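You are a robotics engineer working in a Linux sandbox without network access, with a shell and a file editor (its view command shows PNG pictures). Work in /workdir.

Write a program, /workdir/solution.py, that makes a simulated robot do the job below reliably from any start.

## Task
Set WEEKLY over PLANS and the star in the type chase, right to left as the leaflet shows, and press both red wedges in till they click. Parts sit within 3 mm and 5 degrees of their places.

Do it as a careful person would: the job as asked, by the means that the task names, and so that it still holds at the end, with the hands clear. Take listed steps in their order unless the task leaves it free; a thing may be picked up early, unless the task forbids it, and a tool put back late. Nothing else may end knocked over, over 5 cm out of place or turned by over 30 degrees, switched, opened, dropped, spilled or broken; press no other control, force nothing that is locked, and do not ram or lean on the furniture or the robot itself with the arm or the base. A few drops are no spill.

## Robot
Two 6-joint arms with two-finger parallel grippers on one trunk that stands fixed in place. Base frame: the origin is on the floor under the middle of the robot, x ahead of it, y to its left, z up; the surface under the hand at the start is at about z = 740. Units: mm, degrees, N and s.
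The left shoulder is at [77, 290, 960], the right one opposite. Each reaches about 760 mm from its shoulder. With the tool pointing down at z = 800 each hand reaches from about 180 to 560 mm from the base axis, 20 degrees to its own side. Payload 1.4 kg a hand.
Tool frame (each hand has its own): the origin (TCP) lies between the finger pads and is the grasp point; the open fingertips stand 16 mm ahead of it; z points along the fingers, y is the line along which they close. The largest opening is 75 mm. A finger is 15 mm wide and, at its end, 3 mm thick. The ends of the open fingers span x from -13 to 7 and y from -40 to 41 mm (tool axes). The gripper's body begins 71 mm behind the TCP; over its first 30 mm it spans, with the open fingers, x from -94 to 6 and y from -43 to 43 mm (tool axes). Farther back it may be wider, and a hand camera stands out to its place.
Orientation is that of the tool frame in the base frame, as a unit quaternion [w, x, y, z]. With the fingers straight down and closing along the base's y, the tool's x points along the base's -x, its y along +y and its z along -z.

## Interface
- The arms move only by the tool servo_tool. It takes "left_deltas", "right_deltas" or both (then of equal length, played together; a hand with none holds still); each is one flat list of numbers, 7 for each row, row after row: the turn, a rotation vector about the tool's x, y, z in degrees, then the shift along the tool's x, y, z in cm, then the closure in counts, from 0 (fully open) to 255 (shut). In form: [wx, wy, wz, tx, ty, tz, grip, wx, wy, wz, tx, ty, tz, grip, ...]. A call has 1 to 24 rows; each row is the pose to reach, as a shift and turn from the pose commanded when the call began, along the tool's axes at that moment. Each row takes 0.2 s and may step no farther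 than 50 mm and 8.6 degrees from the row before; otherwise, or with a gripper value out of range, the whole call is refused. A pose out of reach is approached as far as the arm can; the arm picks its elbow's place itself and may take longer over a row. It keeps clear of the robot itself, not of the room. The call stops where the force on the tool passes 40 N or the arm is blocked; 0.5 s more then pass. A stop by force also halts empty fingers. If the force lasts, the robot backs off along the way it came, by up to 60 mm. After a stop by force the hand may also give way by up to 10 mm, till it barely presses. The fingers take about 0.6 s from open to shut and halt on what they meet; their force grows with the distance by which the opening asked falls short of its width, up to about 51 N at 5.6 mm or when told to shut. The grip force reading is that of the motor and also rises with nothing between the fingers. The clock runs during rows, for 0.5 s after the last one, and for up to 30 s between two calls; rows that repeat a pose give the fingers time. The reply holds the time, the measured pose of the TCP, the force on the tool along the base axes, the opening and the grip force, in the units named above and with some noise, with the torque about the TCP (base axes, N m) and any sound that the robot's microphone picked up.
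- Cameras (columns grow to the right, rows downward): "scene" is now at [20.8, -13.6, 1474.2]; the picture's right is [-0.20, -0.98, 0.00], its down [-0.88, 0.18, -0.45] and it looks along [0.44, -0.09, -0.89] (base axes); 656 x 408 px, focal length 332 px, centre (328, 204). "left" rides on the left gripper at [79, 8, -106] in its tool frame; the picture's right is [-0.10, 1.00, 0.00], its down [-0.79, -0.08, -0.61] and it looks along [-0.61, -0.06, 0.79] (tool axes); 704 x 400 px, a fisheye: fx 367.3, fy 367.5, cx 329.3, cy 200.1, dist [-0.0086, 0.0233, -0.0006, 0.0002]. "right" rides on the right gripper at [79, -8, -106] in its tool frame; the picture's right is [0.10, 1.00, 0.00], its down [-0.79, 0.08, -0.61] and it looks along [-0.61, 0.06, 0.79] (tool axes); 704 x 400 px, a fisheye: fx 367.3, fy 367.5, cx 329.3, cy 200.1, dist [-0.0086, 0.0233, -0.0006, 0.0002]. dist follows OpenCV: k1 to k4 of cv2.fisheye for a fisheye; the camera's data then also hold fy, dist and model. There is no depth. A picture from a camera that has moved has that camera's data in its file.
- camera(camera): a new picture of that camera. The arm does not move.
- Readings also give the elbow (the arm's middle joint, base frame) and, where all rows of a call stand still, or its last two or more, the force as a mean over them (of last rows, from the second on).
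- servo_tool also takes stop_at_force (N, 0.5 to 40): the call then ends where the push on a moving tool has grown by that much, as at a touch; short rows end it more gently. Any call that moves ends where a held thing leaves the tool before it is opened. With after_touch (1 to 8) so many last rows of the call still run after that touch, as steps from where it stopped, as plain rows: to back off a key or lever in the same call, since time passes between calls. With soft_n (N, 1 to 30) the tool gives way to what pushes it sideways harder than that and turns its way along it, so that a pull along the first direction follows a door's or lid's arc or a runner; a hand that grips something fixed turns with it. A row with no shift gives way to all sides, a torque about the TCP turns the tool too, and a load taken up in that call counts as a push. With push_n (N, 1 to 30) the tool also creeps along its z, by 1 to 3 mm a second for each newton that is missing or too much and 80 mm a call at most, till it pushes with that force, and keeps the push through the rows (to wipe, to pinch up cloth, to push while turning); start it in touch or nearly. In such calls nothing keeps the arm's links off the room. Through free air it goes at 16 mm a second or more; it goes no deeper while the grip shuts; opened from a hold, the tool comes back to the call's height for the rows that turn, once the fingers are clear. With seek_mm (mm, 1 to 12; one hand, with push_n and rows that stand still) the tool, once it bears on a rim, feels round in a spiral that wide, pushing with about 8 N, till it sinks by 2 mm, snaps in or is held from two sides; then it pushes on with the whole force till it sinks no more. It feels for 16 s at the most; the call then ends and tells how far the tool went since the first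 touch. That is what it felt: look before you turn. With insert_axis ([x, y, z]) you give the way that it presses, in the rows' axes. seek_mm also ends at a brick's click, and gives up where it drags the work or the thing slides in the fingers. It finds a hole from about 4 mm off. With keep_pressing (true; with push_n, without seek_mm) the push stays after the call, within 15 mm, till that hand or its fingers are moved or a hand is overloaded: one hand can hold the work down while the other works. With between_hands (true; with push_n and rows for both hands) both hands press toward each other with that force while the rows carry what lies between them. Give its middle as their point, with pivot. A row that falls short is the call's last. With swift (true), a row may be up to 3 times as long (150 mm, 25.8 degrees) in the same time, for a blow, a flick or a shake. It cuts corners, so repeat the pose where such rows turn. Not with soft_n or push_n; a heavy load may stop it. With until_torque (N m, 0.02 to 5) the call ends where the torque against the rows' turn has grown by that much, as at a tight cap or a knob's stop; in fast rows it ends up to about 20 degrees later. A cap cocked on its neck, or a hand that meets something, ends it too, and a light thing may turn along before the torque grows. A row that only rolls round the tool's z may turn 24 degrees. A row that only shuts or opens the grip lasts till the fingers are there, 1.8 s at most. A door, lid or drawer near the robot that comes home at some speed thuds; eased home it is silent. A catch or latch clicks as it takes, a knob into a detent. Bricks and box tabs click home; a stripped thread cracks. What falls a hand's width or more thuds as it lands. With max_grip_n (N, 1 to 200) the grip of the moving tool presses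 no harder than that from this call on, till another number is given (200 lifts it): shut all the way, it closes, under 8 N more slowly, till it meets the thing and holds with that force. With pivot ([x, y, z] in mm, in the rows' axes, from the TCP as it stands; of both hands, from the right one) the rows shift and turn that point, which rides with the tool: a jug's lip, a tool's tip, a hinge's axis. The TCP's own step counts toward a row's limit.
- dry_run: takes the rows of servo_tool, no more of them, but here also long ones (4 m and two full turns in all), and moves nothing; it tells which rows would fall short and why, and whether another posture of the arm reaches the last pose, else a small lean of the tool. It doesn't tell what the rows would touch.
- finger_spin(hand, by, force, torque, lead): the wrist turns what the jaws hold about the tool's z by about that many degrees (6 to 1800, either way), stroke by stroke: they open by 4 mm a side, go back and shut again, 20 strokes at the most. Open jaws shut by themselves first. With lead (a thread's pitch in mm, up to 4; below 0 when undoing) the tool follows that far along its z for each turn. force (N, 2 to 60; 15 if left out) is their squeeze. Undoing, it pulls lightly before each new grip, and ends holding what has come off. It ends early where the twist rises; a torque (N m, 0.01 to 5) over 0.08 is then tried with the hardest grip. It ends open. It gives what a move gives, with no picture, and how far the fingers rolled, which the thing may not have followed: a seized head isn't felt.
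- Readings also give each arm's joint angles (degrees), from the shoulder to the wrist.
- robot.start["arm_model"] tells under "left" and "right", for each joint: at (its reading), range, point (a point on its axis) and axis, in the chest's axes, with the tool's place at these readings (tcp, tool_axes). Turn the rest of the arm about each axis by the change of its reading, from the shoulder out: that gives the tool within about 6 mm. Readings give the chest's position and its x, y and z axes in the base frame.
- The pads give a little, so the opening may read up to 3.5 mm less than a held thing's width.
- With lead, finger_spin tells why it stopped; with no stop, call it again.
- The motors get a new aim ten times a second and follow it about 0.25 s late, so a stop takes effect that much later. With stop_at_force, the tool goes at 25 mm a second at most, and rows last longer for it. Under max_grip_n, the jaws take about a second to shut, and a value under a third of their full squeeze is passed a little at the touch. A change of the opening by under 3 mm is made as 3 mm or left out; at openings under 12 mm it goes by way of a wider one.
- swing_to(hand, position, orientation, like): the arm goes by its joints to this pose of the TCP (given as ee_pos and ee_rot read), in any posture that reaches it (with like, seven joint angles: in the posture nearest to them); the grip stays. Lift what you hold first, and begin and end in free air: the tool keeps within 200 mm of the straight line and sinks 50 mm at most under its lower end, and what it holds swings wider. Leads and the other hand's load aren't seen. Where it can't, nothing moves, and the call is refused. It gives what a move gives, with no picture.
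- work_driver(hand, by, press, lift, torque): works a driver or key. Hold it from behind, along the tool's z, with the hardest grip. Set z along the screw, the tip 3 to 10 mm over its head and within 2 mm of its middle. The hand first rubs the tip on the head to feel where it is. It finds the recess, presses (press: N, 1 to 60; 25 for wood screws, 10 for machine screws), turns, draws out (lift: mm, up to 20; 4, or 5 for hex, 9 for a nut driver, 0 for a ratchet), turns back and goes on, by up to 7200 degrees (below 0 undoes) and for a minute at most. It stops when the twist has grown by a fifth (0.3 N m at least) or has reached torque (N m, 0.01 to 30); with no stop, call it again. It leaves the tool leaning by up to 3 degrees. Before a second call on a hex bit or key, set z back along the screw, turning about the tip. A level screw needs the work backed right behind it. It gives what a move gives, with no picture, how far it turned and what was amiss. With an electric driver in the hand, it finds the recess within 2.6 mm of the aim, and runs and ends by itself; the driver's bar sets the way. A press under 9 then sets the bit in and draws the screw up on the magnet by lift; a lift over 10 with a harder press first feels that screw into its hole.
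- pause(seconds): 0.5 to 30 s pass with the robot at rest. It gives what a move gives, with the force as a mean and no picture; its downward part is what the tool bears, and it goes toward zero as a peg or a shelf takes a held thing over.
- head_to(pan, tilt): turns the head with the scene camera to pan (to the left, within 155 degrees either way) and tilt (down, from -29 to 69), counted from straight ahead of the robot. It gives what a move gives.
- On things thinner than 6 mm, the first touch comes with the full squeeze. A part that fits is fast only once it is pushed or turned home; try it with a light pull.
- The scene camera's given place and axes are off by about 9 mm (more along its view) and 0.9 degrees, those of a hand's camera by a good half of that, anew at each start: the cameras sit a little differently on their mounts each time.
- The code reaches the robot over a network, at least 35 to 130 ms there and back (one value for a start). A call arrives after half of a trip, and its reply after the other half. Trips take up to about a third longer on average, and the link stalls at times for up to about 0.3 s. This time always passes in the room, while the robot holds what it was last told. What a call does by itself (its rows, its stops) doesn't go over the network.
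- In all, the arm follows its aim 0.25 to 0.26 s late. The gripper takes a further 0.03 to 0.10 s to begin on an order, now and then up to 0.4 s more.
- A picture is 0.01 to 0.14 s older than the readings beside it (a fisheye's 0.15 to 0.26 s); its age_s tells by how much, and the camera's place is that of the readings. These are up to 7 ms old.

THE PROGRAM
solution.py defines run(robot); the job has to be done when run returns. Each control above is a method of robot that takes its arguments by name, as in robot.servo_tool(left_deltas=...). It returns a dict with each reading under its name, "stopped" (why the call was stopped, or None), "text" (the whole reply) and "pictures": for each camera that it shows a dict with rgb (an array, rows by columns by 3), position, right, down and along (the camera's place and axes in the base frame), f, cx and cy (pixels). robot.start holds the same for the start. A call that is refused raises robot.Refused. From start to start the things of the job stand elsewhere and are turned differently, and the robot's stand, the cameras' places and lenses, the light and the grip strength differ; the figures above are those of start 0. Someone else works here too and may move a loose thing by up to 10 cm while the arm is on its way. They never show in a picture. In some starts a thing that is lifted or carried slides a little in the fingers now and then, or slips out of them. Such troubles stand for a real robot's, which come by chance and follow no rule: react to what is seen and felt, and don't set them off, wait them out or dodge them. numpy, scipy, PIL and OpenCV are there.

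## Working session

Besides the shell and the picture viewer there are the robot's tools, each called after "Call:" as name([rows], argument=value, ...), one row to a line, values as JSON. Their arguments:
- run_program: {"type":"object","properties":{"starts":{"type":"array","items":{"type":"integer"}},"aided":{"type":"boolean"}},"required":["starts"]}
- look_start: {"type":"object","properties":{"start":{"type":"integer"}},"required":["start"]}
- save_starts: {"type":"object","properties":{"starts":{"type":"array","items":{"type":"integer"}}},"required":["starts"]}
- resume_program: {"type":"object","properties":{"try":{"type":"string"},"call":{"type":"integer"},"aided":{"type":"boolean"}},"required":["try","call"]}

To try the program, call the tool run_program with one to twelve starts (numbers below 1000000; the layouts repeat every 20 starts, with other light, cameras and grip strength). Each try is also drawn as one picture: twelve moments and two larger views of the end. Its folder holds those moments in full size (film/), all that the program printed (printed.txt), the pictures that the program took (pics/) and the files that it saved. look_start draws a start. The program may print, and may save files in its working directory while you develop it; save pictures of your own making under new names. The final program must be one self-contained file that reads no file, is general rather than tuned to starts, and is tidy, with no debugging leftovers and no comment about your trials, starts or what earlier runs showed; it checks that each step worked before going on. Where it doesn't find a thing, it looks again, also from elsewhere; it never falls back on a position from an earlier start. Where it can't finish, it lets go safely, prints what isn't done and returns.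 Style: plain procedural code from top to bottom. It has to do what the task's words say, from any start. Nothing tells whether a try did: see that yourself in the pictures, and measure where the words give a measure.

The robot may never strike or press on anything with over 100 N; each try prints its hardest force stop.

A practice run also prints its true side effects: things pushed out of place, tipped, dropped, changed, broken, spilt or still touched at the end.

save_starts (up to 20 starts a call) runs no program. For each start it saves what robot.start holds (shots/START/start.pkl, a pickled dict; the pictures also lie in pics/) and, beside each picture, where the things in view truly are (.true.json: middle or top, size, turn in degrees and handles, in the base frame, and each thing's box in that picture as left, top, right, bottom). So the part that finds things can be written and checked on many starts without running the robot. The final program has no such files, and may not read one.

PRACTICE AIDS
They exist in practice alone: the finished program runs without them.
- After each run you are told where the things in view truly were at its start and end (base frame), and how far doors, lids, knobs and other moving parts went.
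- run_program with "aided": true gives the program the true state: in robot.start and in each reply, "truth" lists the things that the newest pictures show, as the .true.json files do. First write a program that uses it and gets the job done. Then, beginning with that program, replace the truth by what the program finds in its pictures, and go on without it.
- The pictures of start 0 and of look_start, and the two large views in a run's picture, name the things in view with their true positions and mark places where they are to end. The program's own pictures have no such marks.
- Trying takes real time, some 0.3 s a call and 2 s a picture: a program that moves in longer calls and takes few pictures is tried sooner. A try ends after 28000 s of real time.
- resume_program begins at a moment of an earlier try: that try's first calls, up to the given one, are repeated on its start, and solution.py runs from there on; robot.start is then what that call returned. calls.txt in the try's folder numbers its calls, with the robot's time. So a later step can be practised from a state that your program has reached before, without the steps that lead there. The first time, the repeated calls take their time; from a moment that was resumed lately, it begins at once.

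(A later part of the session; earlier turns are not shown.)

```bash
cd /workdir; cat dev/t30.py; cat src/p6.py
```

```text
import sys
args = sys.argv[1:]; sys.argv = ['', args[0]]
_t = open('t26.py').read(); exec(_t)
exec(''.join(open(f).read() for f in sorted(glob.glob('/workdir/src/p[0-9].py'))).replace('S = SimpleNamespace()', 'pass'))
fs = sorted(glob.glob(args[0] + '/pics/*.png'), key=lambda f: int(f.split('/')[-1].split('_')[0]))
fs = [f for f in fs[3:] if 'scene' not in f][16:]
S.votes = np.zeros((len(MAP_Y), len(MAP_X), 3), int); S.trail = None; S.mishap = False; S.failures = []; find_leaflet()
def load(f, w=75):
    hand = f.split('_')[-1][:-4]; p = pic(f); arm = S.arms[hand]
    arm.q = arm.aim = inverse(hand, camera_pose(p) @ inv(arm.given_mount))
    view = make_view(p, tool(hand) @ arm.mount); view.hand, view.tool, view.width = hand, tool(hand), w; hide_fingers(view, 2)
    return view
J = (MAP_Y > 150) & (MAP_Y < 400) & (MAP_Y % 20 == 0)
for f in fs:
    v = load(f)
    if off_chase(v.tool[:3, 3]) < 10 and v.tool[2, 3] < 825: continue
    if v.tool[2, 3] < 830: v = load(f, 48)
    map_table(v)
S.set = {(l, i): (n, slot(n, l, i)) for n, l, i in PLACES[:11]}
take_stock(load(fs[-1]))
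print(MAP_Y[J]); print(S.paper[J]); print(S.back[J]); print([(p.name, p.sure, twist(p.pose)) for p in S.parts])
im = np.zeros((*S.votes.shape[:2], 3), np.uint8); im[mapped(0)] = 90, 160, 190; im[mapped(1)] = 90; im[mapped(2)] = 255
for j in range(len(MAP_Y)): im[j, min(len(MAP_X) - 1, int((S.back[j] - 140) / 4))] = 0, 0, 255
cv2.imwrite('/workdir/v/a.png', cv2.resize(im.transpose(1, 0, 2)[::-1, ::-1], None, fx=3, fy=3, interpolation=0))
pickle.dump({k: v for k, v in vars(S).items() if k != 'arms'} | {'arms': {h: SimpleNamespace(**{k: x for k, x in vars(a).items() if k != 'open_view'}) for h, a in S.arms.items()}}, open('/tmp/s209.pkl', 'wb'))
for p in loose('*'):
    boxes = obstacles(p); ways = ways_to_set('*', S.chase @ slot('*', -1, 5), boxes); print('ways', len(ways), [round(w[0], 1) for w in ways[:4]])
    print(sorted(round(float(c + handling(h, p.pose @ g, size_between('*', g), boxes)), 1) for c, g in level_grips('*', p.pose) for h in SIDE)[:6])
    mv = plan([p], S.chase @ slot('*', -1, 5)); print(mv and mv.cost)
# ---------------------------------------------------------------- taking a part and putting it down

def holding(hand, name, grip):
    width = S.arms[hand].width
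    return width > 13 if name == ASKEW else -3.5 < width - size_between(name, grip) < 2


def relax(hand):
    """Takes the push off the hand."""
    glide(hand, [tool(hand)])


def withdraw(hand):
    here = tool(hand)
    glide(hand, [raised(here, 16), raised(here, max(ABOVE, CLEAR - here[2, 3]))], 8, hold=3)


def let_go(hand, opening):
    relax(hand)
    open_to(hand, opening, 3)
    withdraw(hand)


def sight_again(view, part, expected):
    """The part as this view shows it, if it is still about where it was expected."""
    view = without(view, known_near(expected[:3, 3]))
    if part.name == ASKEW:
        floor = expected[2, 3] - half_size(ASKEW)[2]
        poses = [rest_on(view, ASKEW, shift(*point - expected[:3, 3]) @ expected, floor) for point, _ in blobs(view)]
        return min((m for m in poses if apart(m, expected) < 20), key=lambda m: apart(m, expected), default=None)
    if part.name != WEDGE and upright(expected):
        found = read_letter(view, expected[:3, 3])
        if found and found.name == 'N' and found.pose[:2, 0] @ expected[:2, 0] < 0:
            found.pose = found.pose @ turn(2, 180)
    else:
        found = best(fit_part(view, part.name, shift(x, y, 0) @ expected)
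                     for x, y in itertools.product((0, -3, 3, -6, 6), repeat=2))
    if found and found.name == part.name and found.share > .2:
        found = fit_part(view, part.name, found.pose, (1, 1, 5, 4, 4, 2.5), (3, 2, 2))
        change = twist(inv(expected) @ found.pose)
        note('sight', found.share, change, truth_of(part.name, found.pose))
        if norm(change[:3]) < 12 and norm(change[3:]) < 12:
            return found.pose


def close_on(hand, goal, size, opening):
    """Lowers the open fingers round a thing of that size and shuts them, unless they meet something on the way."""
    S.arms[hand].grip = grip_count(opening)
    glide(hand, [raised(goal, 17)])
    settle(hand, raised(goal, 17), (1.5, 2, (opening - size) / 8, 3))
    if glide(hand, [goal], 6):
        settle(hand, goal, (1.2, 1.5, 1.3, 1.5), 3)
    note('down', twist(inv(goal) @ tool(hand)))
    if S.arms[hand].lost or norm((tool(hand) - goal)[:3, 3]) > 4.5:
        return False
    open_to(hand, 0, 3)
    return True


def pick(move):
    """Takes the part as planned; where it is not as it was seen, notes what is there instead."""
    hand, part, grip, arm = move.hand, move.part, move.grip, S.arms[move.hand]
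    size = size_between(part.name, grip)
    arm.grip = grip_count(size + 24)
    go(hand, raised(move.pose @ grip, ABOVE))
    view = look(hand)
    m = sight_again(view, part, move.pose)
    forget(part)
    take_stock(view)
    S.trail = move.pose[:2, 3]
    if m is None:
        note('not there')
        return False
    S.parts = [other for other in S.parts if apart(other.pose, m) > 14]
    cost, opening = opening_for(m @ grip, size, obstacles())
    if cost > move.cost + 8 or strain(hand, m @ grip) == np.inf:
        part.pose = m
        S.parts.append(part)
        note('crowded', cost)
        return False
    if not close_on(hand, m @ grip, size, opening):
        let_go(hand, opening)
        return False
    miss = twist(inv(m @ grip) @ tool(hand))
    move.grip = grip @ shift(miss[3], 0, miss[5]) @ turn(1, miss[1])
    note('grip', arm.width, miss)
    if not holding(hand, part.name, grip):
        let_go(hand, max(opening, arm.width + 8))
        return False
    arm.stopped_at = None
    return True


def carry(hand, name, grip, goal):
    """Takes the held part to the goal; returns whether it is still held as it was."""
    arm = S.arms[hand]
    go(hand, goal @ grip)
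    if holding(hand, name, grip):
        return True
    S.trail = (tool(hand) if arm.stopped_at is None else arm.stopped_at)[:2, 3]
    note('dropped', arm.width, S.trail, truth_of(name, tool(hand)))
    if arm.width > 5:
        put_down_anywhere(hand, name)
    else:
        survey_chase()
    return False


def grip_seen(view, name, grip):
    """The grip on an upright part as the view shows it; the part may have slid in the fingers."""
    held = view.tool @ inv(grip)
    if name == WEDGE:  # all that shows of it is where the red ends
        red = np.clip(colour_ratios(cv2.GaussianBlur(view.rgb, (0, 0), .7))[1], .3, .9)
        red = SimpleNamespace(**{**vars(view), 'light': np.dstack([red] * 3)})
        fits = [fit([red], shift(*view.tool[:3, 0] * x) @ held, lambda _, eye: silhouette(solid(WEDGE), eye, BRIGHT),
                    (.2, .5, .2, 2, .5, .2), (5, 3, 2, 2)) for x in (0, -3, 3, -6, 6, -9, 9)]
    else:
        fits = [fit_part(view, name, held, (.3, 1.5, .3, .8, .3, .8), (3, 2, 2), axes=view.tool)]
        fits += [fit_part(view, name, view.tool @ pose([0, pitch, 0, x, 0, z]) @ inv(grip), (.3, 4, .3, 2, .3, 2),
                          (4, 3, 2, 2), axes=view.tool)
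                 for pitch, x, z in itertools.product((-10, 0, 10), (-3, 0, 3), (-2, 2, 6))]
    slides = [twist(inv(held) @ f.pose) for f in fits]  # a part does not slide upward, and seldom turns
    found = fits[np.argmax([f.share - .07 * max(0, v[5]) - .015 * abs(v[1]) - .01 * abs(v[3])
                            for f, v in zip(fits, slides)])]
    note('inhand', fits[0].share, twist(inv(held) @ fits[0].pose), found.share, twist(inv(held) @ found.pose), truth_of(name, held))
    return inv(found.pose) @ view.tool if found.share > .25 else grip


def expect(name, m):
    """Notes a part that should now lie about there, unless a view has already shown what it is."""
    near = [part for part in S.parts if apart(part.pose, m) < 22]
    if all(part.name == BLANK for part in near):
        S.parts = [part for part in S.parts if apart(part.pose, m) >= 22]
        S.parts.append(SimpleNamespace(name=name, pose=near[0].pose if near else m, sure=False, share=1, score=0,
                                       distance=1e3))
    S.trail = m[:2, 3]


def lay_down(hand, name, goal, rest, opening):
    """Lowers the tool to the goal and lets go, unless something is in the way there."""
    glide(hand, [raised(goal, 8)])
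    glide(hand, [raised(goal, -3.5)], 4)
    note('put', twist(inv(goal) @ tool(hand)))
    if tool(hand)[2, 3] > goal[2, 3] + 11:
        expect(BLANK, rest)
        return False
    let_go(hand, opening)
    take_stock(look(hand))
    expect(name, rest)
    return True


def put_down_anywhere(hand, name):
    """Puts down what the hand holds, however it is held, at a free spot."""
    for _ in range(3):
        rise(hand)
        here, boxes = tool(hand), obstacles()
        options = [(shift(x, y, z + 26) @ turn(2, yaw) @ shift(*-here[:3, 3]) @ here, shift(x, y, z + 12))
                   for x, y, z in free_spots() for yaw in range(0, 360, 30)]
        costs = [handling(hand, goal, 26, boxes) + apart(goal, here) / 200 for goal, _ in options]
        if min(costs, default=np.inf) < np.inf:
            goal, rest = options[int(np.argmin(costs))]
            go(hand, raised(goal, ABOVE + 12))
            if lay_down(hand, name, goal, rest, min(75, S.arms[hand].width + 18)):
                return
    raise RuntimeError('there is no room to put a part down')


def put_down(move):
    hand, name = move.hand, move.part.name
    if carry(hand, name, move.grip, raised(move.let_go, ABOVE + 12)):
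        if not lay_down(hand, name, move.let_go @ move.grip, move.rest, size_between(name, move.grip) + 14):
            put_down_anywhere(hand, name)


# ---------------------------------------------------------------- setting a part

def follow_chase(view, held=()):
    """Brings the chase's pose up to date with a view from close by."""
    fits = [fit_chase(view, S.chase @ shift(x, y, 0), (.3, .3, 1.5, 4, 4, 1.5), (6, 4, 3, 2), held)
            for x, y in ((0, 0), (-4, -3), (-4, 3), (4, -3), (4, 3))]
    found = max(fits, key=lambda f: f.points)
    note('chase', found.support, found.points, twist(inv(S.chase) @ found.pose))
    if found.support < .46 or found.points < 45:
        return False
    S.chase = found.pose
    view.extra = getattr(view, 'extra', []) + [('chase', S.chase)]
    return True


def view_chase(hand, name=None, grip=None, roll=0, middle=(0, 0, 0)):
    """A wide view of the chase, past what the hand holds; the chase is looked for if it is not where it was."""
    for attempt in range(3):
        goal = viewpoint(hand, place(S.chase, middle), 240, roll, 12 - 12 * attempt)
        if goal is not None:
            go(hand, goal)
            view = look(hand)
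            if name:
                view.hidden = hidden_by(view, [(name, view.tool @ inv(grip))])
            if follow_chase(view):
                return view
            found = search_chase(view)
            if found:
                S.chase = found.pose
                return view
        spot_chase()
    raise RuntimeError('the chase was lost from sight')


def hand_at_work():
    return min(SIDE, key=lambda hand: S.arms[hand].parked)


def survey_chase():
    """After a mishap, takes a fresh look at the chase and at what lies loose on it."""
    hand = hand_at_work()
    S.arms[hand].grip, S.mishap = 0, True
    take_stock(view_chase(hand))


def place_in_line(name, line, index):
    """Where the part is to go in the chase's frame: against the letter before it; a wedge in the middle of its gap."""
    behind = 0
    if index:
        before, m = S.set[line, index - 1]
        behind = min(0, m[0, 3] - slot(before, line, index - 1)[0, 3])
    return shift(behind / 2 if name == WEDGE else behind, 0, 0) @ slot(name, line, index)


def lower_in(hand, name, grip, target, side):
    """Dips one edge of the held part into the channel, lays it against the wall and rights it, pushing down.

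    Returns the last stage (pose, force) if the part is then down on the channel's floor.
    """
    half = half_size(name)

    def stage(across, height, tilt, against=0, down=0, yaw=0, gap=-.5 if name == WEDGE else 7):
        edge = target @ shift(-gap, side * (half[1] + across), CHANNEL_DEPTH - half[2] + height) @ turn(2, yaw)
        return (edge @ turn(0, -side * tilt) @ shift(0, -side * half[1], half[2]) @ grip,
                target[:3, :3] @ [0, side * against, -down])

    def offset():
        return (inv(target) @ tool(hand) @ inv(grip))[:3, 3]

    above, beside = (stage(-4, height, 9, gap=7)[0] for height in (19, 5))  # well clear of the letter before it
    over, dipped, seated = stage(-4, 4, 9), stage(-4, -3, 9, 0, 3.5), stage(0, -10, 0, 0, 5)
    glide(hand, [above])
    settle(hand, above, (2, 2.5, 2.5, 2.5), 2)
    if not glide(hand, [beside], 5) or tool(hand)[2, 3] > beside[2, 3] + 5:
        note('blocked', twist(inv(beside) @ tool(hand)))
        return None
    if name == WEDGE:
        glide(hand, [over[0]], 3)
    settle(hand, over[0], (.7, 1.8, 1.5, 2.5), 3)
    note('over', twist(inv(over[0]) @ tool(hand)))
    if not bear(hand, [over, dipped], foot_of(grip), 4) or offset()[2] > 16:
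        return None
    on_rim = offset()[2]
    note('dip', twist(inv(target) @ tool(hand) @ inv(grip)), S.reply[hand + '_ft_force'])
    laying = [dipped, stage(0, -3.5, 9, 6.5, 2.2), stage(0, -5, 5, 6, 3), stage(0, -10, 1, 3, 5)]
    rocking = [seated] + [stage(0, -10, 0, against, 6, yaw)
                          for against, yaw in ((1, 2.5), (1, -2.5), (-2, -2.5), (-2, 2.5))]
    for stages, depth in (laying, 2.5), (rocking, 4.5):
        moved = bear(hand, stages + [seated], foot_of(grip))
        note('home' if stages is laying else 'wiggled', twist(inv(target) @ tool(hand) @ inv(grip)), on_rim - offset()[2], S.reply[hand + '_ft_force'])
        if not moved or abs(offset()[1]) > 5:
            return None
        if offset()[2] < max(depth, on_rim - 6.5):
            return seated


def foot_of(grip):
    """The point, in the tool's axes, at which a held part bears on the channel."""
    return place(inv(grip), [0, 0, -6])


def press_home(hand, grip, last):
    """Presses the held wedge down, harder and harder, till it clicks, and lets go of it without pulling."""
    locked, down = S.locked, -S.chase[:3, 2]
    for _ in range(3):
        for force in 12, 17, 22, 27, 32, 36:
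            stage = last[0], down * force
            moved = bear(hand, [last, stage], foot_of(grip))
            last = stage
            note('press', force, twist(inv(last[0]) @ tool(hand)), S.reply[hand + '_ft_force'])
            if S.locked > locked or not moved:
                break
        if S.locked <= locked:
            return False
        eased = last[0], down * 5
        bear(hand, [last, eased], foot_of(grip))
        last = eased
        open_to(hand, 40, 3)
        note('opened', twist(inv(last[0]) @ tool(hand)), S.reply[hand + '_ft_force'])
        if S.locked > locked:
            withdraw(hand)
            return True
        open_to(hand, 0, 3)
    return False


def set_in(move, line, index):
    """Sets the held part in its place; returns whether it was let go there."""
    hand, name, grip, side = move.hand, move.part.name, move.grip, None
    for attempt in range(4):
        if attempt:
            view = view_chase(hand, name, grip)
            if index and not confirm(view, line, index - 1, name, grip):
                break
        if not carry(hand, name, grip, raised(S.chase @ shift(-4, 0, 0) @ place_in_line(name, line, index), ABOVE)):
            return False
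        view = look(hand)
        grip = grip_seen(view, name, grip)
        view.extra = [(name, view.tool @ inv(grip))]
        if not follow_chase(view, [(name, view.tool @ inv(grip))]) and not attempt:
            continue
        target = S.chase @ place_in_line(name, line, index)
        if strain(hand, target @ grip) + crowding(target @ grip, 24, obstacles()) == np.inf:
            note('bad grip', twist(grip))
            break
        side = min((line, -line), key=lambda s: strain(hand, target @ turn(0, -s * 9) @ grip) + 3 * (s == side))
        last = lower_in(hand, name, grip, target, side)
        S.trail = target[:2, 3]
        if last and name != WEDGE:
            home = S.chase @ slot(name, line, index) @ grip
            bear(hand, [last] + [(home, S.chase[:3, :3] @ [push, 0, -1.5]) for push in (3, 6)], foot_of(grip))
            note('slide', twist(inv(home @ inv(grip)) @ tool(hand) @ inv(grip)), S.reply[hand + '_ft_force'])
            let_go(hand, 40)
            return True
        if last and press_home(hand, grip, last):
            return True
        relax(hand)
        withdraw(hand)
    S.failures.append((hand, S.chase @ slot(name, line, index) @ move.grip))
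    put_down_anywhere(hand, name)
    survey_chase()
    return False


def seen_in_place(view, name, line, index):
    """The part's pose in the chase's frame, if the view shows it down in its channel and near its place."""
    home = slot(name, line, index)
    others = [(other, S.chase @ m) for key, (other, m) in S.set.items() if key != (line, index)]
    covers = [(other, m) for other, m in others
              if norm(m[:3, 3] - view.camera[:3, 3]) < norm((S.chase @ home)[:3, 3] - view.camera[:3, 3])]
    seated = best(fit_part(view, name, S.chase @ shift(x, 0, 0) @ home, (1, 1, 1, 3, .5, .6), (4, 3, 2, 2), covers,
                           S.chase) for x in (2, 0, -2, -5))
    free = best(fit_part(view, name, shift(0, 0, z) @ seated.pose, (5, 5, 5, 3, 3, 3), (5, 3, 2, 2), covers, S.chase)
                for z in (0, 4, 9))
    note('RESULT', name, seated.share, twist(inv(S.chase @ home) @ seated.pose), free.share, twist(inv(S.chase @ home) @ free.pose), truth_in_chase(name, home))
    view.extra = getattr(view, 'extra', []) + [(name, seated.pose)]
    off, m = twist(inv(S.chase @ home) @ free.pose), inv(S.chase) @ seated.pose
    askew = name != WEDGE and free.share > 1.5 * seated.share and (norm(off[:3]) > 8 or norm(off[4:]) > 5)
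    if seated.share > .28 and not askew and m[0, 3] > home[0, 3] - (4 if name == WEDGE else 2.8 if index == 5 else 7):
        return m


def confirm(view, line, index, *held):
    """Checks a part that has been set, if need be in a second view; one that is amiss counts as loose again."""
    name = S.set[line, index][0]
    m = seen_in_place(view, name, line, index)
    if m is None:
        view = view_chase(view.hand, *held, roll=45, middle=slot(name, line, index)[:3, 3] * .8)
        m = seen_in_place(view, name, line, index)
    if m is None:
        del S.set[line, index]
        S.trail, S.mishap = (S.chase @ slot(name, line, index))[:2, 3], True
        take_stock(view)
    else:
        S.set[line, index] = name, m
    return m is not None


# ---------------------------------------------------------------- the job

def bring_into_reach():
    """Where a place is too near the robot, slides the empty chase a little way along the table by its middle bar."""
    if reach_cost(S.chase) < 4.5:
        return
    goals = [shift(*turn(2, way)[:3, 0] * distance) @ S.chase for way in range(0, 360, 45) for distance in (24, 34)]
    goal = min([S.chase] + goals, key=lambda m: reach_cost(m) + ground_cost(m) + apart(m, S.chase) / 30)
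    grips = [shift(0, 0, 9) @ turn(2, yaw) @ DOWN for yaw in (0, 180)]
    hand, grip = min(itertools.product(SIDE, grips), key=lambda way: strain(way[0], S.chase @ way[1]))
    for _ in range(3):
        view_chase(hand)
        way = (goal - S.chase)[:3, 3] * [1, 1, 0]
        note('slide chase', way, reach_cost(S.chase))
        if not 9 < norm(way) < 42 or strain(hand, S.chase @ grip) == np.inf:
            return
        S.arms[hand].grip = grip_count(46)
        go(hand, raised(S.chase @ grip, ABOVE))
        follow_chase(look(hand))
        if close_on(hand, S.chase @ grip, 30, 46) and 23 < S.arms[hand].width < 30:
            start = tool(hand)
            last = start, np.zeros(3)
            for force in np.arange(0, 16, 1.5):
                stage = shift(*way) @ start, unit(way) * force
                moved = bear(hand, [last, stage], (0, 0, 12), 4)
                last = stage
                note('drag', force, twist(inv(start) @ tool(hand)), S.reply[hand + '_ft_force'])
                if not moved or apart(start, tool(hand)) > norm(way) - 5:
                    break
            S.chase = shift(*(tool(hand) - start)[:2, 3], 0) @ S.chase
        let_go(hand, 46)
    view_chase(hand)


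def loose(name):
    return [part for part in S.parts if part.name == name]


def all_found():
    names = [name for name, _, _ in PLACES]
    return all(len(loose(name)) >= names.count(name) for name in names)


def strays():
    """The loose parts that lie on the chase or askew, those toward the open ends of the lines first."""
    parts = [part for part in S.parts
             if part.name == ASKEW or off_chase(part.pose[:3, 3]) < 4 and (part.sure or S.mishap)]
    return sorted(parts, key=lambda part: (inv(S.chase) @ part.pose)[0, 3])


def next_parts(name):
    """The parts to go on with: strays, or else the loose parts of that name whose poses are known."""
    return strays() or [part for part in loose(name) if part.sure]


def find(name):
    """Looks for the part in ever wider circles round where it was last; returns whether there is one to go on with."""
    centre = (400, 0) if S.trail is None else S.trail
    for radius in (0, 1e3) if S.trail is None else (0, 70, 160, 1e3):
        if radius:
            survey(lambda: loose(name) or strays(), centre, radius)
        blanks = loose(BLANK) if name != WEDGE and (radius > 70 or S.trail is None) else []
        blanks = sorted(blanks, key=lambda part: norm(part.pose[:2, 3] - centre) * (S.trail is not None) - part.score)
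        for part in loose(name) + [part for part in blanks if norm(part.pose[:2, 3] - centre) < (radius or 1e3)]:
            if not next_parts(name) and any(part is other for other in S.parts):
                inspect(part, name)
        if next_parts(name):
            return True
    return False


def advance(name, line, index):
    """Makes one move toward having a part in its place."""
    if not (find(name) or find(name)):
        raise RuntimeError(f'the {name} is not to be found')
    if strays():
        survey_chase()
    parts = next_parts(name)
    if not parts:
        return
    in_the_way = bool(strays()) and not (len(parts) == 1 and parts[0].name == name and parts[0].sure)
    move = removal(parts[0]) if in_the_way else plan(parts, S.chase @ slot(name, line, index))
    if move is None:
        note('no move', name, len(parts))
        S.trail = parts[0].pose[:2, 3]
        S.parts = [other for other in S.parts if all(apart(other.pose, part.pose) > 60 for part in parts)]
        return
    note('=====', name, move.part.name * in_the_way, move.hand, move.cost, twist(move.pose), 'lean', np.degrees(np.arccos(-(move.pose @ move.grip)[2, 2])), None if move.rest is None else twist(move.let_go))
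    if not pick(move):
        S.failures.append((move.hand, move.pose @ move.grip))
    elif in_the_way:
        put_down_anywhere(move.hand, BLANK)
    elif move.rest is not None:
        put_down(move)
    elif set_in(move, line, index):
        S.set[line, index] = name, slot(name, line, index)
        if name != WEDGE:
            view = look(move.hand)
            confirm(view if follow_chase(view) else view_chase(move.hand), line, index)


def open_places():
    return [(name, line, index) for name, line, index in PLACES if (line, index) not in S.set]


def check_line(line):
    """Checks a line's letters once more; from one that is amiss on, they have to be set anew."""
    view = view_chase(hand_at_work())
    for index in range(len(LINES[line])):
        if not confirm(view, line, index):
            S.set = {key: value for key, value in S.set.items() if key[0] != line or key[1] < index}
            survey_chase()
            return


def set_all():
    """Fills the places in their order: the letters of both lines, then the wedges."""
    moves = []
    while open_places():
        name, line, index = current = open_places()[0]
        if name == WEDGE and moves[-1:] != [current]:
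            check_line(line)
        moves.append(current)
        if moves.count(current) > 24:
            raise RuntimeError(f'the {name} of {LINES[line]} could not be set')
        snap(name.replace('*', 'star') + str(line * 10 + line * index)) if moves.count(current) == 1 else 0
        if open_places()[0] == current:
            advance(name, line, index)
        if (line, index) in S.set:
            S.trail, S.failures, S.mishap = None, [], False
            S.parts = [part for part in S.parts if part.name != BLANK or part.share > .36]


def clear_hands():
    """Puts down whatever a hand still holds and takes both hands away."""
    for hand, arm in S.arms.items():
        try:
            if arm.grip == grip_count(0) and arm.width > 5:
                put_down_anywhere(hand, BLANK)
            park(hand)
        except (RuntimeError, S.robot.Refused) as error:
            print(f'The {hand} hand could not be cleared: {error}.')


def run(robot):
    try:
        start_up(robot)
        survey(all_found)
        bring_into_reach()
        set_all()
        view = view_chase(hand_at_work())
        for _, line, index in PLACES:
            confirm(view, line, index)
    except Exception as error:
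        note('GAVE UP', traceback.format_exc())
        print(f'Stopped: {error}.')
    clear_hands()
    for name, line, _ in open_places():
        print(f'Not done: the {name} of {LINES[line]} is not seen in its place.')
    if S.locked < len(LINES):
        print(f'Not done: {S.locked} of the {len(LINES)} wedges are locked.')
    elif not open_places():
        print('Both lines are set and locked.')
```

```bash
cd /workdir; cat src/p4.py
```

```text
# ---------------------------------------------------------------- the map of the table

def tints(view, rgb):
    """How much warmer and redder than the table the pixels are."""
    return np.subtract(colour_ratios(rgb), np.reshape(colour_ratios(S.arms[view.hand].table), (2, 1, 1)))


def map_table(view):
    """Adds the view's votes to the map: bare table, bare tray or the leaflet's paper."""
    hidden = hidden_by(view, set_parts())
    outline = project(view, place(S.chase, CORNERS * [94, 57, 12] - [0, 0, 10]))
    cv2.fillConvexPoly(hidden, cv2.convexHull(outline.astype(np.int32)), 1)
    soft = SimpleNamespace(lens=view.lens, camera=view.camera, hidden=hidden,
                           rgb=cv2.GaussianBlur(view.rgb, (0, 0), 1.3))
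    rgb, seen = flatten(soft, shift(MAP_X.mean(), 0, TABLE + 1), np.ptp(MAP_X) / 2, MAP_Y[-1], 1 / CELL)
    x, y, z = view.camera[:3, 3]
    near = np.ones((3, 3))
    seen = cv2.erode(np.uint8(seen & (np.hypot(MAP_X - x, MAP_Y[:, None] - y) < 1.7 * (z - TABLE))), near) > 0
    (warm, red), light = tints(view, rgb), np.log(rgb.mean(2) + 6)
    even = seen & (cv2.morphologyEx(light, cv2.MORPH_GRADIENT, near) < .14)
    table = even & (abs(warm) < .09) & (abs(red) < .06)
    if table.sum() > 150:
        light, grey = light - np.median(light[table]), abs(red - .3 * warm) < .09
        S.votes += np.dstack([table & (light > -.45), even & grey & (warm < -.2) & (abs(light + 1) < .5),
                              seen & grey & (warm < -.13) & (light > -.25)])
        find_leaflet()


def mapped(kind):
    return (S.votes.argmax(2) == kind) & S.votes.any(2)


def find_leaflet():
    """Where the leaflet's foot is in each row of the map, and how far the hands may go there."""
    paper = mapped(2) & (MAP_X > S.chase[0, 3] + 50) & (abs(MAP_Y - S.chase[1, 3]) < 330)[:, None]
    paper = cv2.morphologyEx(np.uint8(paper), cv2.MORPH_OPEN, np.ones((7, 2))) > 0
    bare = cv2.morphologyEx(np.uint8(mapped(0)), cv2.MORPH_OPEN, np.ones((3, 3))) > 0
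    foot = np.where(paper.any(1), MAP_X[paper.argmax(1)] - CELL, 1e3)
    unseen = np.where(abs(MAP_Y - S.chase[1, 3]) < 280, S.chase[0, 3] + 120, 700)
    back = np.where(paper.any(1), foot, np.maximum(unseen, (bare * MAP_X).max(1)))
    S.paper, S.back = (minimum_filter1d(median_filter(edge, 7), 9) for edge in (foot, back))


def on_leaflet(point):
    return point[0] > np.interp(point[1], MAP_Y, S.paper)


def off_chase(points):
    """How far the points lie outside the chase's outline."""
    return norm(np.maximum(abs(place(inv(S.chase), points)[..., :2]) - CHASE_HALF, 0), axis=-1)


def floors(point):
    """The heights at which a thing may rest at this point, the likeliest first."""
    if off_chase(point) == 0:
        top, across = TABLE + CHASE_HEIGHT, abs(place(inv(S.chase), point)[1])
        return [top - CHANNEL_DEPTH, top] if abs(across - CHANNEL_MIDDLE) < 9 else [top]
    weight = np.outer(np.exp(-((MAP_Y - point[1]) / 17) ** 2), np.exp(-((MAP_X - point[0]) / 17) ** 2))
    return [TRAY, TABLE] if weight[mapped(1)].sum() > weight[mapped(0)].sum() else [TABLE, TRAY]


def free_spots():
    """Level places with room for a part and the fingers, those in the middle first."""
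    spots = []
    for kind, z in (0, TABLE), (1, TRAY):
        bare = cv2.morphologyEx(np.uint8(mapped(kind)), cv2.MORPH_CLOSE, np.ones((2, 2)))
        rows, columns = np.nonzero(cv2.distanceTransform(bare, cv2.DIST_L2, 3) * CELL > (30, 24)[kind])
        spots.append(np.c_[MAP_X[columns], MAP_Y[rows], np.full(len(rows), z)])
    spots = np.vstack(spots).astype(float)
    x, y, _ = spots.T
    spots = spots[(off_chase(spots) > 34) & (x > 230) & (x < np.interp(y, MAP_Y, S.back) - 50)]
    for part in S.parts:
        spots = spots[norm(spots[:, :2] - part.pose[:2, 3], axis=1) > 50]
    spots, chosen = spots[norm((spots[:, :2] - [380, 0]) * [.7, 1], axis=1).argsort()], []
    while len(spots) and len(chosen) < 36:
        chosen.append(spots[0])
        spots = spots[norm(spots - spots[0], axis=1) > 28 + abs(spots[0, 1]) / 6]
    return chosen


# ---------------------------------------------------------------- finding the parts

STAMPS = {name: -drawn(loops, np.eye(4), 15, 1.25)[5:-5, 19 - int(WIDTH[name] * .62):20 + int(WIDTH[name] * .62)]
          for name, loops in OUTLINES.items()}
SIDES_UP = [turn(0, 0), turn(0, 90), turn(0, -90), turn(1, 90), turn(1, -90), turn(0, 180)]
TURNS = [turn(2, yaw) @ side for side in SIDES_UP for yaw in (0, 90, 180, 270)]  # all the ways a box can rest


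def well_seen(view, points, margin=19):
    """Whether a part at each of the points would be seen whole, and steeply enough to be read."""
    pixels, sight = project(view, points), view.camera[:3, 3] - points
    column, row = np.clip(np.round(pixels), 0, np.array(view.hidden.shape[::-1]) - 1).astype(int).T
    distance = norm(sight, axis=-1)
    return ((view.room[row, column] * distance / view.lens['f'] > margin) & (sight[..., 2] > .65 * distance)
            & (distance < 400))


def blobs(view):
    """The places where something has the size and colour of a loose part, and whether it is red."""
    scale, eye = .7, view.camera[:3, 3]
    frame, reach = shift(eye[0], eye[1], TABLE + 17), round(.15 * (eye[2] - TABLE)) * 10
    rgb, seen = flatten(without(view, set_parts()), frame, reach, reach, scale)
    warm, red = tints(view, cv2.GaussianBlur(rgb, (0, 0), .7))
    disc, found = cv2.getStructuringElement(cv2.MORPH_ELLIPSE, (7, 7)), []
    for is_red, mask, least in (True, red > .6, 6.8), (False, warm > .3, 8), (False, warm > .13, 8):
        mask = cv2.morphologyEx(np.uint8(mask & seen & (is_red | (red < .6))), cv2.MORPH_CLOSE, disc)
        depth = cv2.GaussianBlur(cv2.distanceTransform(mask, cv2.DIST_L2, 3) / scale, (0, 0), 1.5)
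        peaks = (depth == cv2.dilate(depth, np.ones((15, 15)))) & (depth > least) & (depth < 21)
        core = np.argwhere(depth > least - 1)
        for peak in sorted(np.argwhere(peaks), key=lambda peak: -depth[tuple(peak)]):
            near = core[norm(core - peak, axis=1) < 19 * scale]
            row, column = np.average(near, 0, depth[tuple(near.T)] - least + 1)
            point = place(frame, [column / scale - reach, row / scale - reach, 0])
            if all(norm(point - other) > 15 for other, _ in found):
                found.append((point, is_red))
    return found


def read_face(view, centre):
    """Matches the letters' faces with the picture around a point: (match, name, pose of the face), best first."""
    frame = shift(*centre)
    rgb, _ = flatten(view, frame, 40, 40, 1.25)
    patch = np.log(np.maximum(rgb[..., 0] - .6 * rgb[..., 2], 0) + 8)
    found = []
    for yaw in range(0, 360, 10):
        turned = cv2.warpAffine(patch, cv2.getRotationMatrix2D((50, 50), yaw, 1), (101, 101))[18:-18, 18:-18]
        for name, stamp in STAMPS.items():
            match = cv2.matchTemplate(turned, stamp, cv2.TM_CCOEFF_NORMED)
            _, best, _, at = cv2.minMaxLoc(match)
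            found.append((best, name, yaw, (np.array(at) - (np.array(match.shape[::-1]) - 1) / 2) / 1.25))
    found.sort(key=lambda f: -f[0])
    chosen = []
    for best, name, yaw, at in found[:40]:
        m = frame @ turn(2, yaw) @ shift(*at, 0)
        if best > found[0][0] - .13 and all(name != other or m[:2, 0] @ o[:2, 0] < .85 for _, other, o in chosen):
            chosen.append((best, name, m))
    return chosen[:5]


def reach_down(name, m):
    """How far a part that is turned as in m reaches below its middle."""
    return abs(m[2, :3]) @ half_size(name)


def rest_on(view, name, m, floor):
    """The part's pose, moved along the line of sight till the part rests on the floor."""
    sight = view.camera[:3, 3] - m[:3, 3]
    return shift(*sight * (floor + reach_down(name, m) - m[2, 3]) / sight[2]) @ m


def fit_part(view, name, guess, sigma=(.5, .5, 10, 5, 5, 1.5), reaches=(5, 3, 2, 2), covers=(), axes=np.eye(4)):
    """Fits a part; sigma goes by the given axes: three turns, then three shifts."""
    frame = shift(*guess[:3, 3] - axes[:3, 3]) @ axes
    turned, model = inv(frame) @ guess, part_model(name, guess[2, :3])

    def turned_model(_, eye):
        rows = model(view, place(inv(turned), eye))
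        return np.c_[place(turned, rows[:, :3]), place(turned, rows[:, 3:6]), rows[:, 6:]]

    found = fit([view], frame, turned_model, sigma, reaches, covers)
    found.name, found.pose, found.score = name, found.pose @ turned, found.share
    found.sure, found.distance = False, norm(view.camera[:3, 3] - guess[:3, 3])
    return found


def best(fits):
    return max(fits, key=lambda found: found.score, default=None)


def read_letter(view, point):
    """The upright letter at this point, if there is one."""
    fits, levels = [], floors(point)
    for match, name, face in read_face(view, [point[0], point[1], levels[0] + 23]):
        for floor in levels if match > .6 else []:
            sight = view.camera[:3, 3] - face[:3, 3]
            guess = shift(*sight * (floor - levels[0]) / sight[2]) @ face @ shift(0, 0, -half_size(name)[2])
            fits.append(fit_part(view, name, guess, reaches=(4, 3, 2, 2)))
            fits[-1].score += match - .05 * (floor != levels[0])
    found = best(fits)
    if found and found.score > 1.1 and found.share > .36:
        found.sure = True
        return found


def rough_box(view, name, point, steps=(0,)):
    """The rough pose of a wedge or a blank block at this point, or so many mm beside it."""
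    reach = 8 if norm(view.camera[:3, 3] - point) < 260 else 5
    guesses = [rest_on(view, name, shift(*point + [x, y, 0]) @ turn(2, yaw), floors(point)[0])
               for x in steps for y in steps for yaw in range(0, 180 if name == WEDGE else 90, 30)]
    return best(fit_part(view, name, guess, (.5, .5, 20, 8, 8, 1), (reach, 5, 3, 2, 2)) for guess in guesses)


def on_trail(point, radius):
    """Whether a point is near the place where the part in hand was last known to be."""
    return S.trail is not None and norm(point[:2] - S.trail) < radius


def identify(view, point, red):
    """The part that a blob is, if any; after a mishap, a block may also lie askew on the chase or where it fell."""
    if on_leaflet(point) or not well_seen(view, point, 13):
        return None
    part = rough_box(view, WEDGE, point) if red else read_letter(view, point) or rough_box(view, BLANK, point)
    likely = part.name != BLANK or part.share > .36 or S.mishap and (off_chase(point) < 12 or on_trail(point, 70))
    return part if likely and well_seen(view, part.pose[:3, 3], 15) else None


def parts_in(view):
    """The loose parts in a view; blocks that touch make one blob, so the letters read are taken out for a second go."""
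    found = [identify(view, point, red) for point, red in blobs(view)]
    letters = [(part.name, part.pose) for part in found if part and part.sure]
    rest = without(view, letters)
    beside = [identify(rest, point, red) for point, red in blobs(rest)
              if any(apart(shift(*point), m) < 38 for _, m in letters)]
    return [part for part in found if part] + [part for part in beside
                                               if part and all(apart(part.pose, m) > 16 for _, m in letters)]


def take_stock(view):
    """Brings the map and the list of loose parts up to date with a view."""
    map_table(view)
    for part in parts_in(view):
        twins = [old for old in S.parts if apart(old.pose, part.pose) < 16]
        if not any(outranks(old, part) for old in twins):
            S.parts = [old for old in S.parts if not any(old is twin for twin in twins)] + [part]
    S.parts = [part for part in S.parts
               if not on_leaflet(part.pose[:3, 3]) and all(apart(part.pose, m) > 12 for _, m in set_parts())]


def outranks(old, new):
    """Whether an earlier sighting at the same place is the better one."""
    if old.name == ASKEW:
        return not new.sure
    if (old.name == WEDGE) != (new.name == WEDGE):
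        return old.name == WEDGE and new.name == BLANK
    if old.sure != new.sure:
        return old.sure and old.distance < 1.3 * new.distance
    if old.name != new.name:
        return old.score - old.distance / 1500 > new.score - new.distance / 1500
    return old.distance < .8 * new.distance


def forget(part):
    S.parts = [other for other in S.parts if other is not part]


def survey(done, centre=(400, 0), radius=1e3):
    """Looks over the table around a point, from as few places as will do, until done() holds."""
    cells = np.array([(x, y, TABLE + 20.) for x in range(180, 660, 24) for y in range(-552, 553, 24)])
    cells = cells[norm(cells[:, :2] - centre, axis=1) < radius]
    cells = cells[norm(cells[:, :2] - centre, axis=1).argsort()]
    options = []
    for hand, arm in S.arms.items():
        for x, y in itertools.product(range(220, 640, 80), range(-80, 520, 80)):
            target = np.array([x, y * SIDE[hand], TABLE + 20.])
            for roll, distance in ((0, 330), (90, 270), (-90, 270)) if norm(target[:2] - centre) < radius + 60 else ():
                goal = viewpoint(hand, target, distance, roll, 12 * (roll == 0), 22)
                if goal is not None:
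                    view = SimpleNamespace(**{**vars(arm.open_view), 'camera': goal @ arm.mount})
                    options.append((hand, goal, well_seen(view, cells, 24)))
    worth = np.linspace(1, .4, len(cells))
    while options and not done():
        worth[cells[:, 0] > np.interp(cells[:, 1], MAP_Y, S.paper) - 10] = 0
        gains = [worth[covered].sum() * (.5 if S.arms[hand].parked else 1) for hand, _, covered in options]
        if max(gains) < .8:
            break
        hand, goal, _ = options.pop(int(np.argmax(gains)))
        if strain(hand, goal) < 10:
            S.arms[hand].grip = 0
            go(hand, goal)
            view = look(hand)
            take_stock(view)
            worth[well_seen(view, cells)] = 0
            note('survey', hand, goal[:3, 3], max(gains), ' '.join(p.name for p in S.parts))


def ink_match(view, name, m):
    """How well the dark places on a lying block agree with where its letter would be in this pose."""
    half, eye = half_size(name), place(inv(m), view.camera[:3, 3])
    grid = np.array(list(itertools.product(np.linspace(-.7, .7, 7), repeat=2)))

    def red(points):
        return cv2.remap(view.rgb, project(view, place(m, points))[None].astype(np.float32), None, 1)[0, :, 0]

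    def side(normal):
        return (normal * .85 + grid @ np.eye(3)[normal == 0]) * half

    sides = [normal for normal in np.vstack([np.eye(3), -np.eye(3)]) if normal[2] < 1 and normal @ unit(eye) > .3]
    bright = np.median(red(side(m[2, :3].round())))
    match = -sum(np.clip(2.5 - 10 * red(side(normal)) / bright, 0, 1).mean() for normal in sides)
    ink = np.argwhere(drawn(OUTLINES[name], np.eye(4), 15, 1) > .95) - 15
    ink = np.c_[ink[:, ::-1], np.full(len(ink), half[2] - .5)]
    if unit(eye)[2] < .2:  # then only what stands out beyond the wood shows
        wood = cv2.convexHull(project(view, place(m, solid(name))).astype(np.float32))
        ink = ink[[cv2.pointPolygonTest(wood, pixel.tolist(), True) < -1 for pixel in project(view, place(m, ink))]]
    if len(ink):
        match += (np.clip(2.6 - 7 * red(ink) / bright, 0, 1).mean() - .35) * min(1, len(ink) / 12)
    return match


def known_near(point):
    """The known parts (name, pose) that stand so close to a point that they may touch what lies there."""
    return [(part.name, part.pose) for part in S.parts if part.sure and 14 < apart(part.pose, shift(*point)) < 36]


def mark_askew(part):
    """Stands a roomy box, square with the chase, in for a part whose pose cannot be told."""
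    x, y, _ = point = part.pose[:3, 3]
    part.name, part.pose = ASKEW, level(S.chase, TABLE + (21.5 if off_chase(point) < 4 else 12.5))
    part.pose[:2, 3] = x, y


def inspect(part, name):
    """Works out from close by, and from several sides, how a wedge or a block with no face in sight lies."""
    point, poses, scores, sightings, missed = part.pose[:3, 3], [], 0, [], 0
    forget(part)
    for roll in 0, 100, -100:
        goals = {hand: viewpoint(hand, point, 190, roll, -12, 23) for hand in SIDE}
        hands = [hand for hand in SIDE if goals[hand] is not None]
        if not hands:
            continue
        hand = min(hands, key=lambda h: strain(h, goals[h]) + 2 * S.arms[h].parked - SIDE[h] * point[1] / 100)
        S.arms[hand].grip = 0
        go(hand, goals[hand])
        whole = look(hand)
        view = without(whole, known_near(point))
        near = [p for p, red in blobs(view) if red == (name == WEDGE) and norm((p - point)[:2]) < 22]
        missed += not near
        if not poses:
            if not near or name != WEDGE and read_letter(view, near[0]):
                take_stock(whole)
                return
            box = rough_box(view, WEDGE if name == WEDGE else BLANK, near[0], (-7, 0, 7))
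            point, tops = box.pose[:3, 3], TURNS[4 * (name != WEDGE):]
            poses = [rest_on(view, name, level(box.pose, point[2]) @ m, floor) for floor in floors(point) for m in tops]
            scores = np.array([-.04 * (i >= len(tops)) - .03 * (m[2, 2] < -.5) for i, m in enumerate(poses)])
            fits = [fit_part(view, name, m, (.5, .5, 8, 3, 3, 1.5)) for m in poses]
            poses = [found.pose for found in fits]
        else:
            likeliest = poses[scores.argmax()]
            moved = best(fit_part(view, name, shift(x, y, 0) @ likeliest, (.5, .5, 3, 3, 3, 2))
                         for x, y in itertools.product((-7, -3, 0, 3, 7), repeat=2)).pose[:3, 3] - likeliest[:3, 3]
            fits = [fit_part(view, name, shift(*moved) @ m, (.5, .5, 3, 2, 2, 1.5), (4, 3, 2, 2)) for m in poses]
        inks = [0 if name == WEDGE else .6 * ink_match(view, name, found.pose) for found in fits]
        scores = scores + [found.share for found in fits] + inks
        sightings.append(fits)
        upright = np.array([m[2, 2] > .5 for m in poses])
        note('inspect', name, hand, [(float(round(scores[i], 2)), poses[i][2, :3].round().astype(int).tolist(), int(np.degrees(np.arctan2(*poses[i][1::-1, 2]))), round(float(inks[i]), 2)) for i in np.argsort(-scores)[:4]])
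        if name == WEDGE and scores[upright].max() > max(.6, scores[~upright].max() + .12):
            break
    if sightings:
        found = best(fits[scores.argmax()] for fits in sightings)
        found.sure, poor = True, scores.max() < .36 * len(sightings)
        if poor and on_trail(point, 160):
            mark_askew(found)
        if not poor or missed < 2:
            S.parts.append(found)
```

```bash
cd /workdir; cat src/p5.py; cat dev/sub.py
```

```text
# ---------------------------------------------------------------- planning a move

FINGERTIP = np.array([(x, 0, 16 - back) for back in range(20) for x in (6, -8.5 - .85 * back)])
# Points on the hand: tool x, y, z, and by which share of the opening they move along y.
HAND_POINTS = np.array([(x, side * y, 16 - back, side / 2) for back in (0, 8, 17, 29, 44) for side in (-1, 1)
                        for x in np.linspace(-8.5 - .85 * back, 6, 3 + back // 9) for y in (0, 3 + .17 * back)]
                       + [(x, side * y, z, side / 2) for x, z in ((-60, -37), (-76, -46), (-94, -52))
                          for side in (-1, 1) for y in (0, 12, 24)]
                       + [(x, y, -71, 0) for x in range(-94, 7, 20) for y in range(-43, 44, 17)]
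                       + [(x, y, -88, 0) for x in (64, 84, 104) for y in (-22, 0, 22)])
ABOVE = 38  # from this height a grip or a setting is aimed
DETOUR = 7  # what it costs to put a part down on the way


def obstacles(skip=None):
    """The chase and all the parts but one, as boxes: their inverse poses and half sizes."""
    parts = [(part.name, part.pose) for part in S.parts if part is not skip] + set_parts()
    poses = [m for _, m in parts] + [raised(S.chase, -CHASE_HEIGHT / 2)]
    return inv(poses), np.array([half_size(name) for name, _ in parts] + [(*CHASE_HALF, CHASE_HEIGHT / 2)])


def crowding(m, opening, boxes):
    """How near the hand at pose m comes to the boxes: 0 is clear of them, infinite is in one."""
    points = HAND_POINTS[:, :3] + np.outer(HAND_POINTS[:, 3], [0, opening, 0])
    poses, halves = boxes[0] @ m, boxes[1]
    near = norm(poses[:, :3, 3], axis=1) < 125 + halves[:, 0]
    local = points @ poses[near, :3, :3].transpose(0, 2, 1) + poses[near, None, :3, 3]
    room = (abs(local) - halves[near, None]).max(2).min(initial=9)
    return np.inf if room < -1.5 else max(0, 4 - room) ** 2 / 3


def opening_for(m, size, boxes):
    """The cost of taking a thing of that size at pose m, and how wide to open for it."""
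    return min((crowding(m, size + spare, boxes) + cost, size + spare) for spare, cost in ((13, 0), (8, 1)))


def handling(hand, m, size, boxes):
    """What it costs to grip or let go at pose m; the more, the oftener a hand has already failed like that."""
    failed = [other for other, at in S.failures if apart(m, at) < 25 and np.trace(m[:3, :3].T @ at[:3, :3]) > 2.85]
    cost = strain(hand, m) + 2 * len(failed) ** 2 + 2 * failed.count(hand)
    return cost if cost == np.inf else cost + strain(hand, raised(m, ABOVE)) + opening_for(m, size, boxes)[0]


def upright(m):
    return m[2, 2] > .7


def size_between(name, grip):
    return abs(grip[:3, 1]) @ half_size(name) * 2


def level_grips(name, m):
    """The grips from above on a part that rests as in m: (cost, the tool's pose in the part's frame).

    Where a grip is fit for setting the part, the fingers do not stand out toward the letter before it.
    """
    grips = []
    for side in (side for side in TURNS if upright(m @ inv(side))):
        half, ahead = abs(side[:3, :3]) @ half_size(name), round(side[0, 0]) * upright(side)
        for lean, (depth, cost) in itertools.product(range(-30, 31, 6), ((8.5 if name == WEDGE else 10, 0), (6, 4))):
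            grip = DOWN @ turn(1, lean)
            tip = place(grip, FINGERTIP)
            z = half[2] - depth - tip[:, 2].min()
            xs = tip[tip[:, 2] + z < half[2] - 1.5 * (name != WEDGE), 0]
            x = -(xs.min() + xs.max()) / 2
            if ahead:
                x = ahead * min(ahead * x, half[0] - 2.5 - (ahead * xs).max())
            grips.append((cost + abs(lean) / 12, inv(side) @ shift(x, 0, z) @ grip))
    return grips


def tipping_grips(m):
    """The slanting grips by which a part that rests as in m can be turned toward face up."""
    grips = [(abs(abs(lean) - 40) / 4, inv(side) @ DOWN @ turn(1, lean) @ shift(1, 0, -14.5))
             for side in TURNS if upright(m @ inv(side)) for lean in (-45, -40, -35, -30, 30, 35, 40, 45)]
    return [(cost, grip) for cost, grip in grips if abs(grip[2, 1]) < .1 and (m[2, 2] < -.7 or grip[2, 2] < -.3)]


def setting_grips(name):
    """The grips on an upright part that close across its line."""
    return [(cost, grip) for cost, grip in level_grips(name, np.eye(4)) if abs(grip[1, 1]) > .9]


def pressing(name, hand, m):
    """The cost of the posture that is commanded when a wedge is pressed home from pose m."""
    if name != WEDGE:
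        return 0
    q = joints_for(hand, m)
    return min(8, cramp(hand, q + lean_for(hand, q, (0, 0, 20), [0, 0, -25])))


def ways_to_set(name, target, boxes):
    """The cheapest ways to hold a part while it is set at the target: (cost, hand, grip)."""
    ways = [(cost + handling(hand, target @ grip, 24, boxes) + crowding(target @ grip, 24, boxes)
             + pressing(name, hand, target @ grip), hand, grip) for cost, grip in setting_grips(name) for hand in SIDE]
    return sorted((way for way in ways if way[0] < 30), key=lambda way: way[0])[:40]


def direct_move(name, m, ways, boxes):
    """The cheapest move that takes a part from pose m right into its place."""
    move = SimpleNamespace(cost=np.inf)
    for cost, hand, grip in ways if upright(m) else []:
        for held in [m, m @ turn(2, 180)] if name in ('N', WEDGE) else [m]:
            total = cost + handling(hand, held @ grip, 24, boxes) if cost < move.cost else np.inf
            if total < move.cost:
                move = SimpleNamespace(cost=total, hand=hand, grip=grip, pose=held, rest=None)
    return move


def still_to_do(name, m, ways, boxes):
    """What it will cost to get a part into its place once it rests at pose m."""
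    if upright(m):
        return min(direct_move(name, m, ways[:14], boxes).cost, 2 * DETOUR + norm(m[:2, 3] - [380, 0]) / 40)
    tipping = [handling(hand, m @ grip, size_between(name, grip), boxes)
               for cost, grip in tipping_grips(m) if cost == 0 for hand in SIDE]
    return min(tipping) + 3 * DETOUR * (1 if m[2, 2] > -.7 else 2)


def letting_go(name, rest, hand, grip, boxes):
    """The cost of bringing a part to its resting pose, and the pose in which it is let go for that.

    Where the hand cannot lean so far, the part is let go on an edge, from which it settles by itself.
    """
    m = rest @ grip
    lean, options = np.degrees(np.arccos(np.clip(-m[2, 2], -1, 1))), [(np.inf, rest)]
    for tilt in [0] if lean < 36 else [lean - limit for limit in (45, 40, 35, 30) if 0 <= lean - limit < 26]:
        held = shift(*rest[:3, 3]) @ pose([*unit(np.cross(m[:3, 2], [0, 0, -1])) * tilt, 0, 0, 0])
        held = held @ shift(*-rest[:3, 3]) @ rest
        gap = place(held, solid(name))[:, 2].min() - rest[2, 3] + reach_down(name, rest)
        held = raised(held, -gap) if tilt else rest
        cost = handling(hand, held @ grip, size_between(name, grip), boxes)
        options.append((cost + (tilt / (7 if name == WEDGE else 10)) ** 2, held))
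    return min(options, key=lambda option: option[0])


def staged_move(part, ways, boxes, limit):
    """The cheapest move that puts a part down where, and so turned that, it is easier to go on with."""
    name, m = part.name, part.pose
    grips = level_grips(name, m) + ([] if upright(m) else tipping_grips(m))
    picks = [(cost + handling(hand, m @ grip, size_between(name, grip), boxes), hand, grip)
             for cost, grip in grips for hand in SIDE]
    picks = sorted((pick for pick in picks if pick[0] < 40), key=lambda pick: pick[0])
    sides = [side for side in SIDES_UP if side[2, :3] @ m[2, :3] > .7 or -.1 < side[2, 2] - m[2, 2] - .6 < .9]
    rests = [shift(x, y, z + reach_down(name, side)) @ turn(2, yaw) @ side
             for x, y, z in free_spots() for side in sides for yaw in range(0, 360, 30)]
    move = SimpleNamespace(cost=limit)
    for onward, rest in sorted(((DETOUR + still_to_do(name, rest, ways, boxes) + apart(rest, m) / 400, rest)
                                for rest in rests), key=lambda option: option[0]):
        fitting = [pick for pick in picks if (rest @ pick[2])[2, 2] < -.35 and abs((rest @ pick[2])[2, 1]) < .1]
        for cost, hand, grip in fitting[:24]:
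            if onward + cost < move.cost:
                last, held = letting_go(name, rest, hand, grip, boxes)
                if onward + cost + last < move.cost:
                    move = SimpleNamespace(cost=onward + cost + last, hand=hand, grip=grip, pose=m, rest=rest,
                                           let_go=held)
    return move


def plan(parts, target):
    """The best next move toward having one of the parts, which are all alike, at the target; or None."""
    moves = []
    for staged in False, True:
        for part in parts:
            boxes, limit = obstacles(part), min([move.cost for move in moves], default=np.inf)
            ways = ways_to_set(part.name, target, boxes)
            if ways and not staged:
                moves.append(direct_move(part.name, part.pose, ways, boxes))
            elif ways and limit > ways[0][0] + DETOUR + 1:
                moves.append(staged_move(part, ways, boxes, limit))
            else:
                continue
            moves[-1].part = part
    return min((move for move in moves if hasattr(move, 'hand')), key=lambda move: move.cost, default=None)


def removal(part):
    """The cheapest move that only takes a part away from where it lies; or None."""
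    if not part.sure:
        mark_askew(part)
    name, m, boxes = part.name, part.pose, obstacles(part)
    cost, hand, grip = min(((cost + handling(hand, m @ grip, size_between(name, grip), boxes)
                             + min(20, crowding(m @ grip, 24, boxes)), hand, grip)
                            for cost, grip in level_grips(name, m) for hand in SIDE), key=lambda way: way[0])
    return SimpleNamespace(cost=cost, hand=hand, grip=grip, pose=m, part=part, rest=None) if cost < np.inf else None


def reach_cost(chase):
    """How awkward the worst of the places is with the chase at this pose."""
    targets = [(name, chase @ slot(name, line, index)) for name, line, index in PLACES]
    return max(min(cost + strain(hand, m @ grip) + pressing(name, hand, m @ grip)
                   for cost, grip in setting_grips(name) for hand in SIDE) for name, m in targets)


def ground_cost(chase):
    """How much of a tray or the leaflet would be in the way of the chase at this pose."""
    rows, columns = np.nonzero(mapped(1) | mapped(2))
    cells = place(inv(chase), np.c_[MAP_X[columns], MAP_Y[rows], np.full(len(rows), TABLE)])
    return (abs(cells[:, :2]) < np.add(CHASE_HALF, 6)).all(1).sum() / 8


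def sub(f, a, b):
    t = open('/workdir/src/' + f).read()
    assert t.count(a) == 1, (f, t.count(a), a)
    open('/workdir/src/' + f, 'w').write(t.replace(a, b))
```

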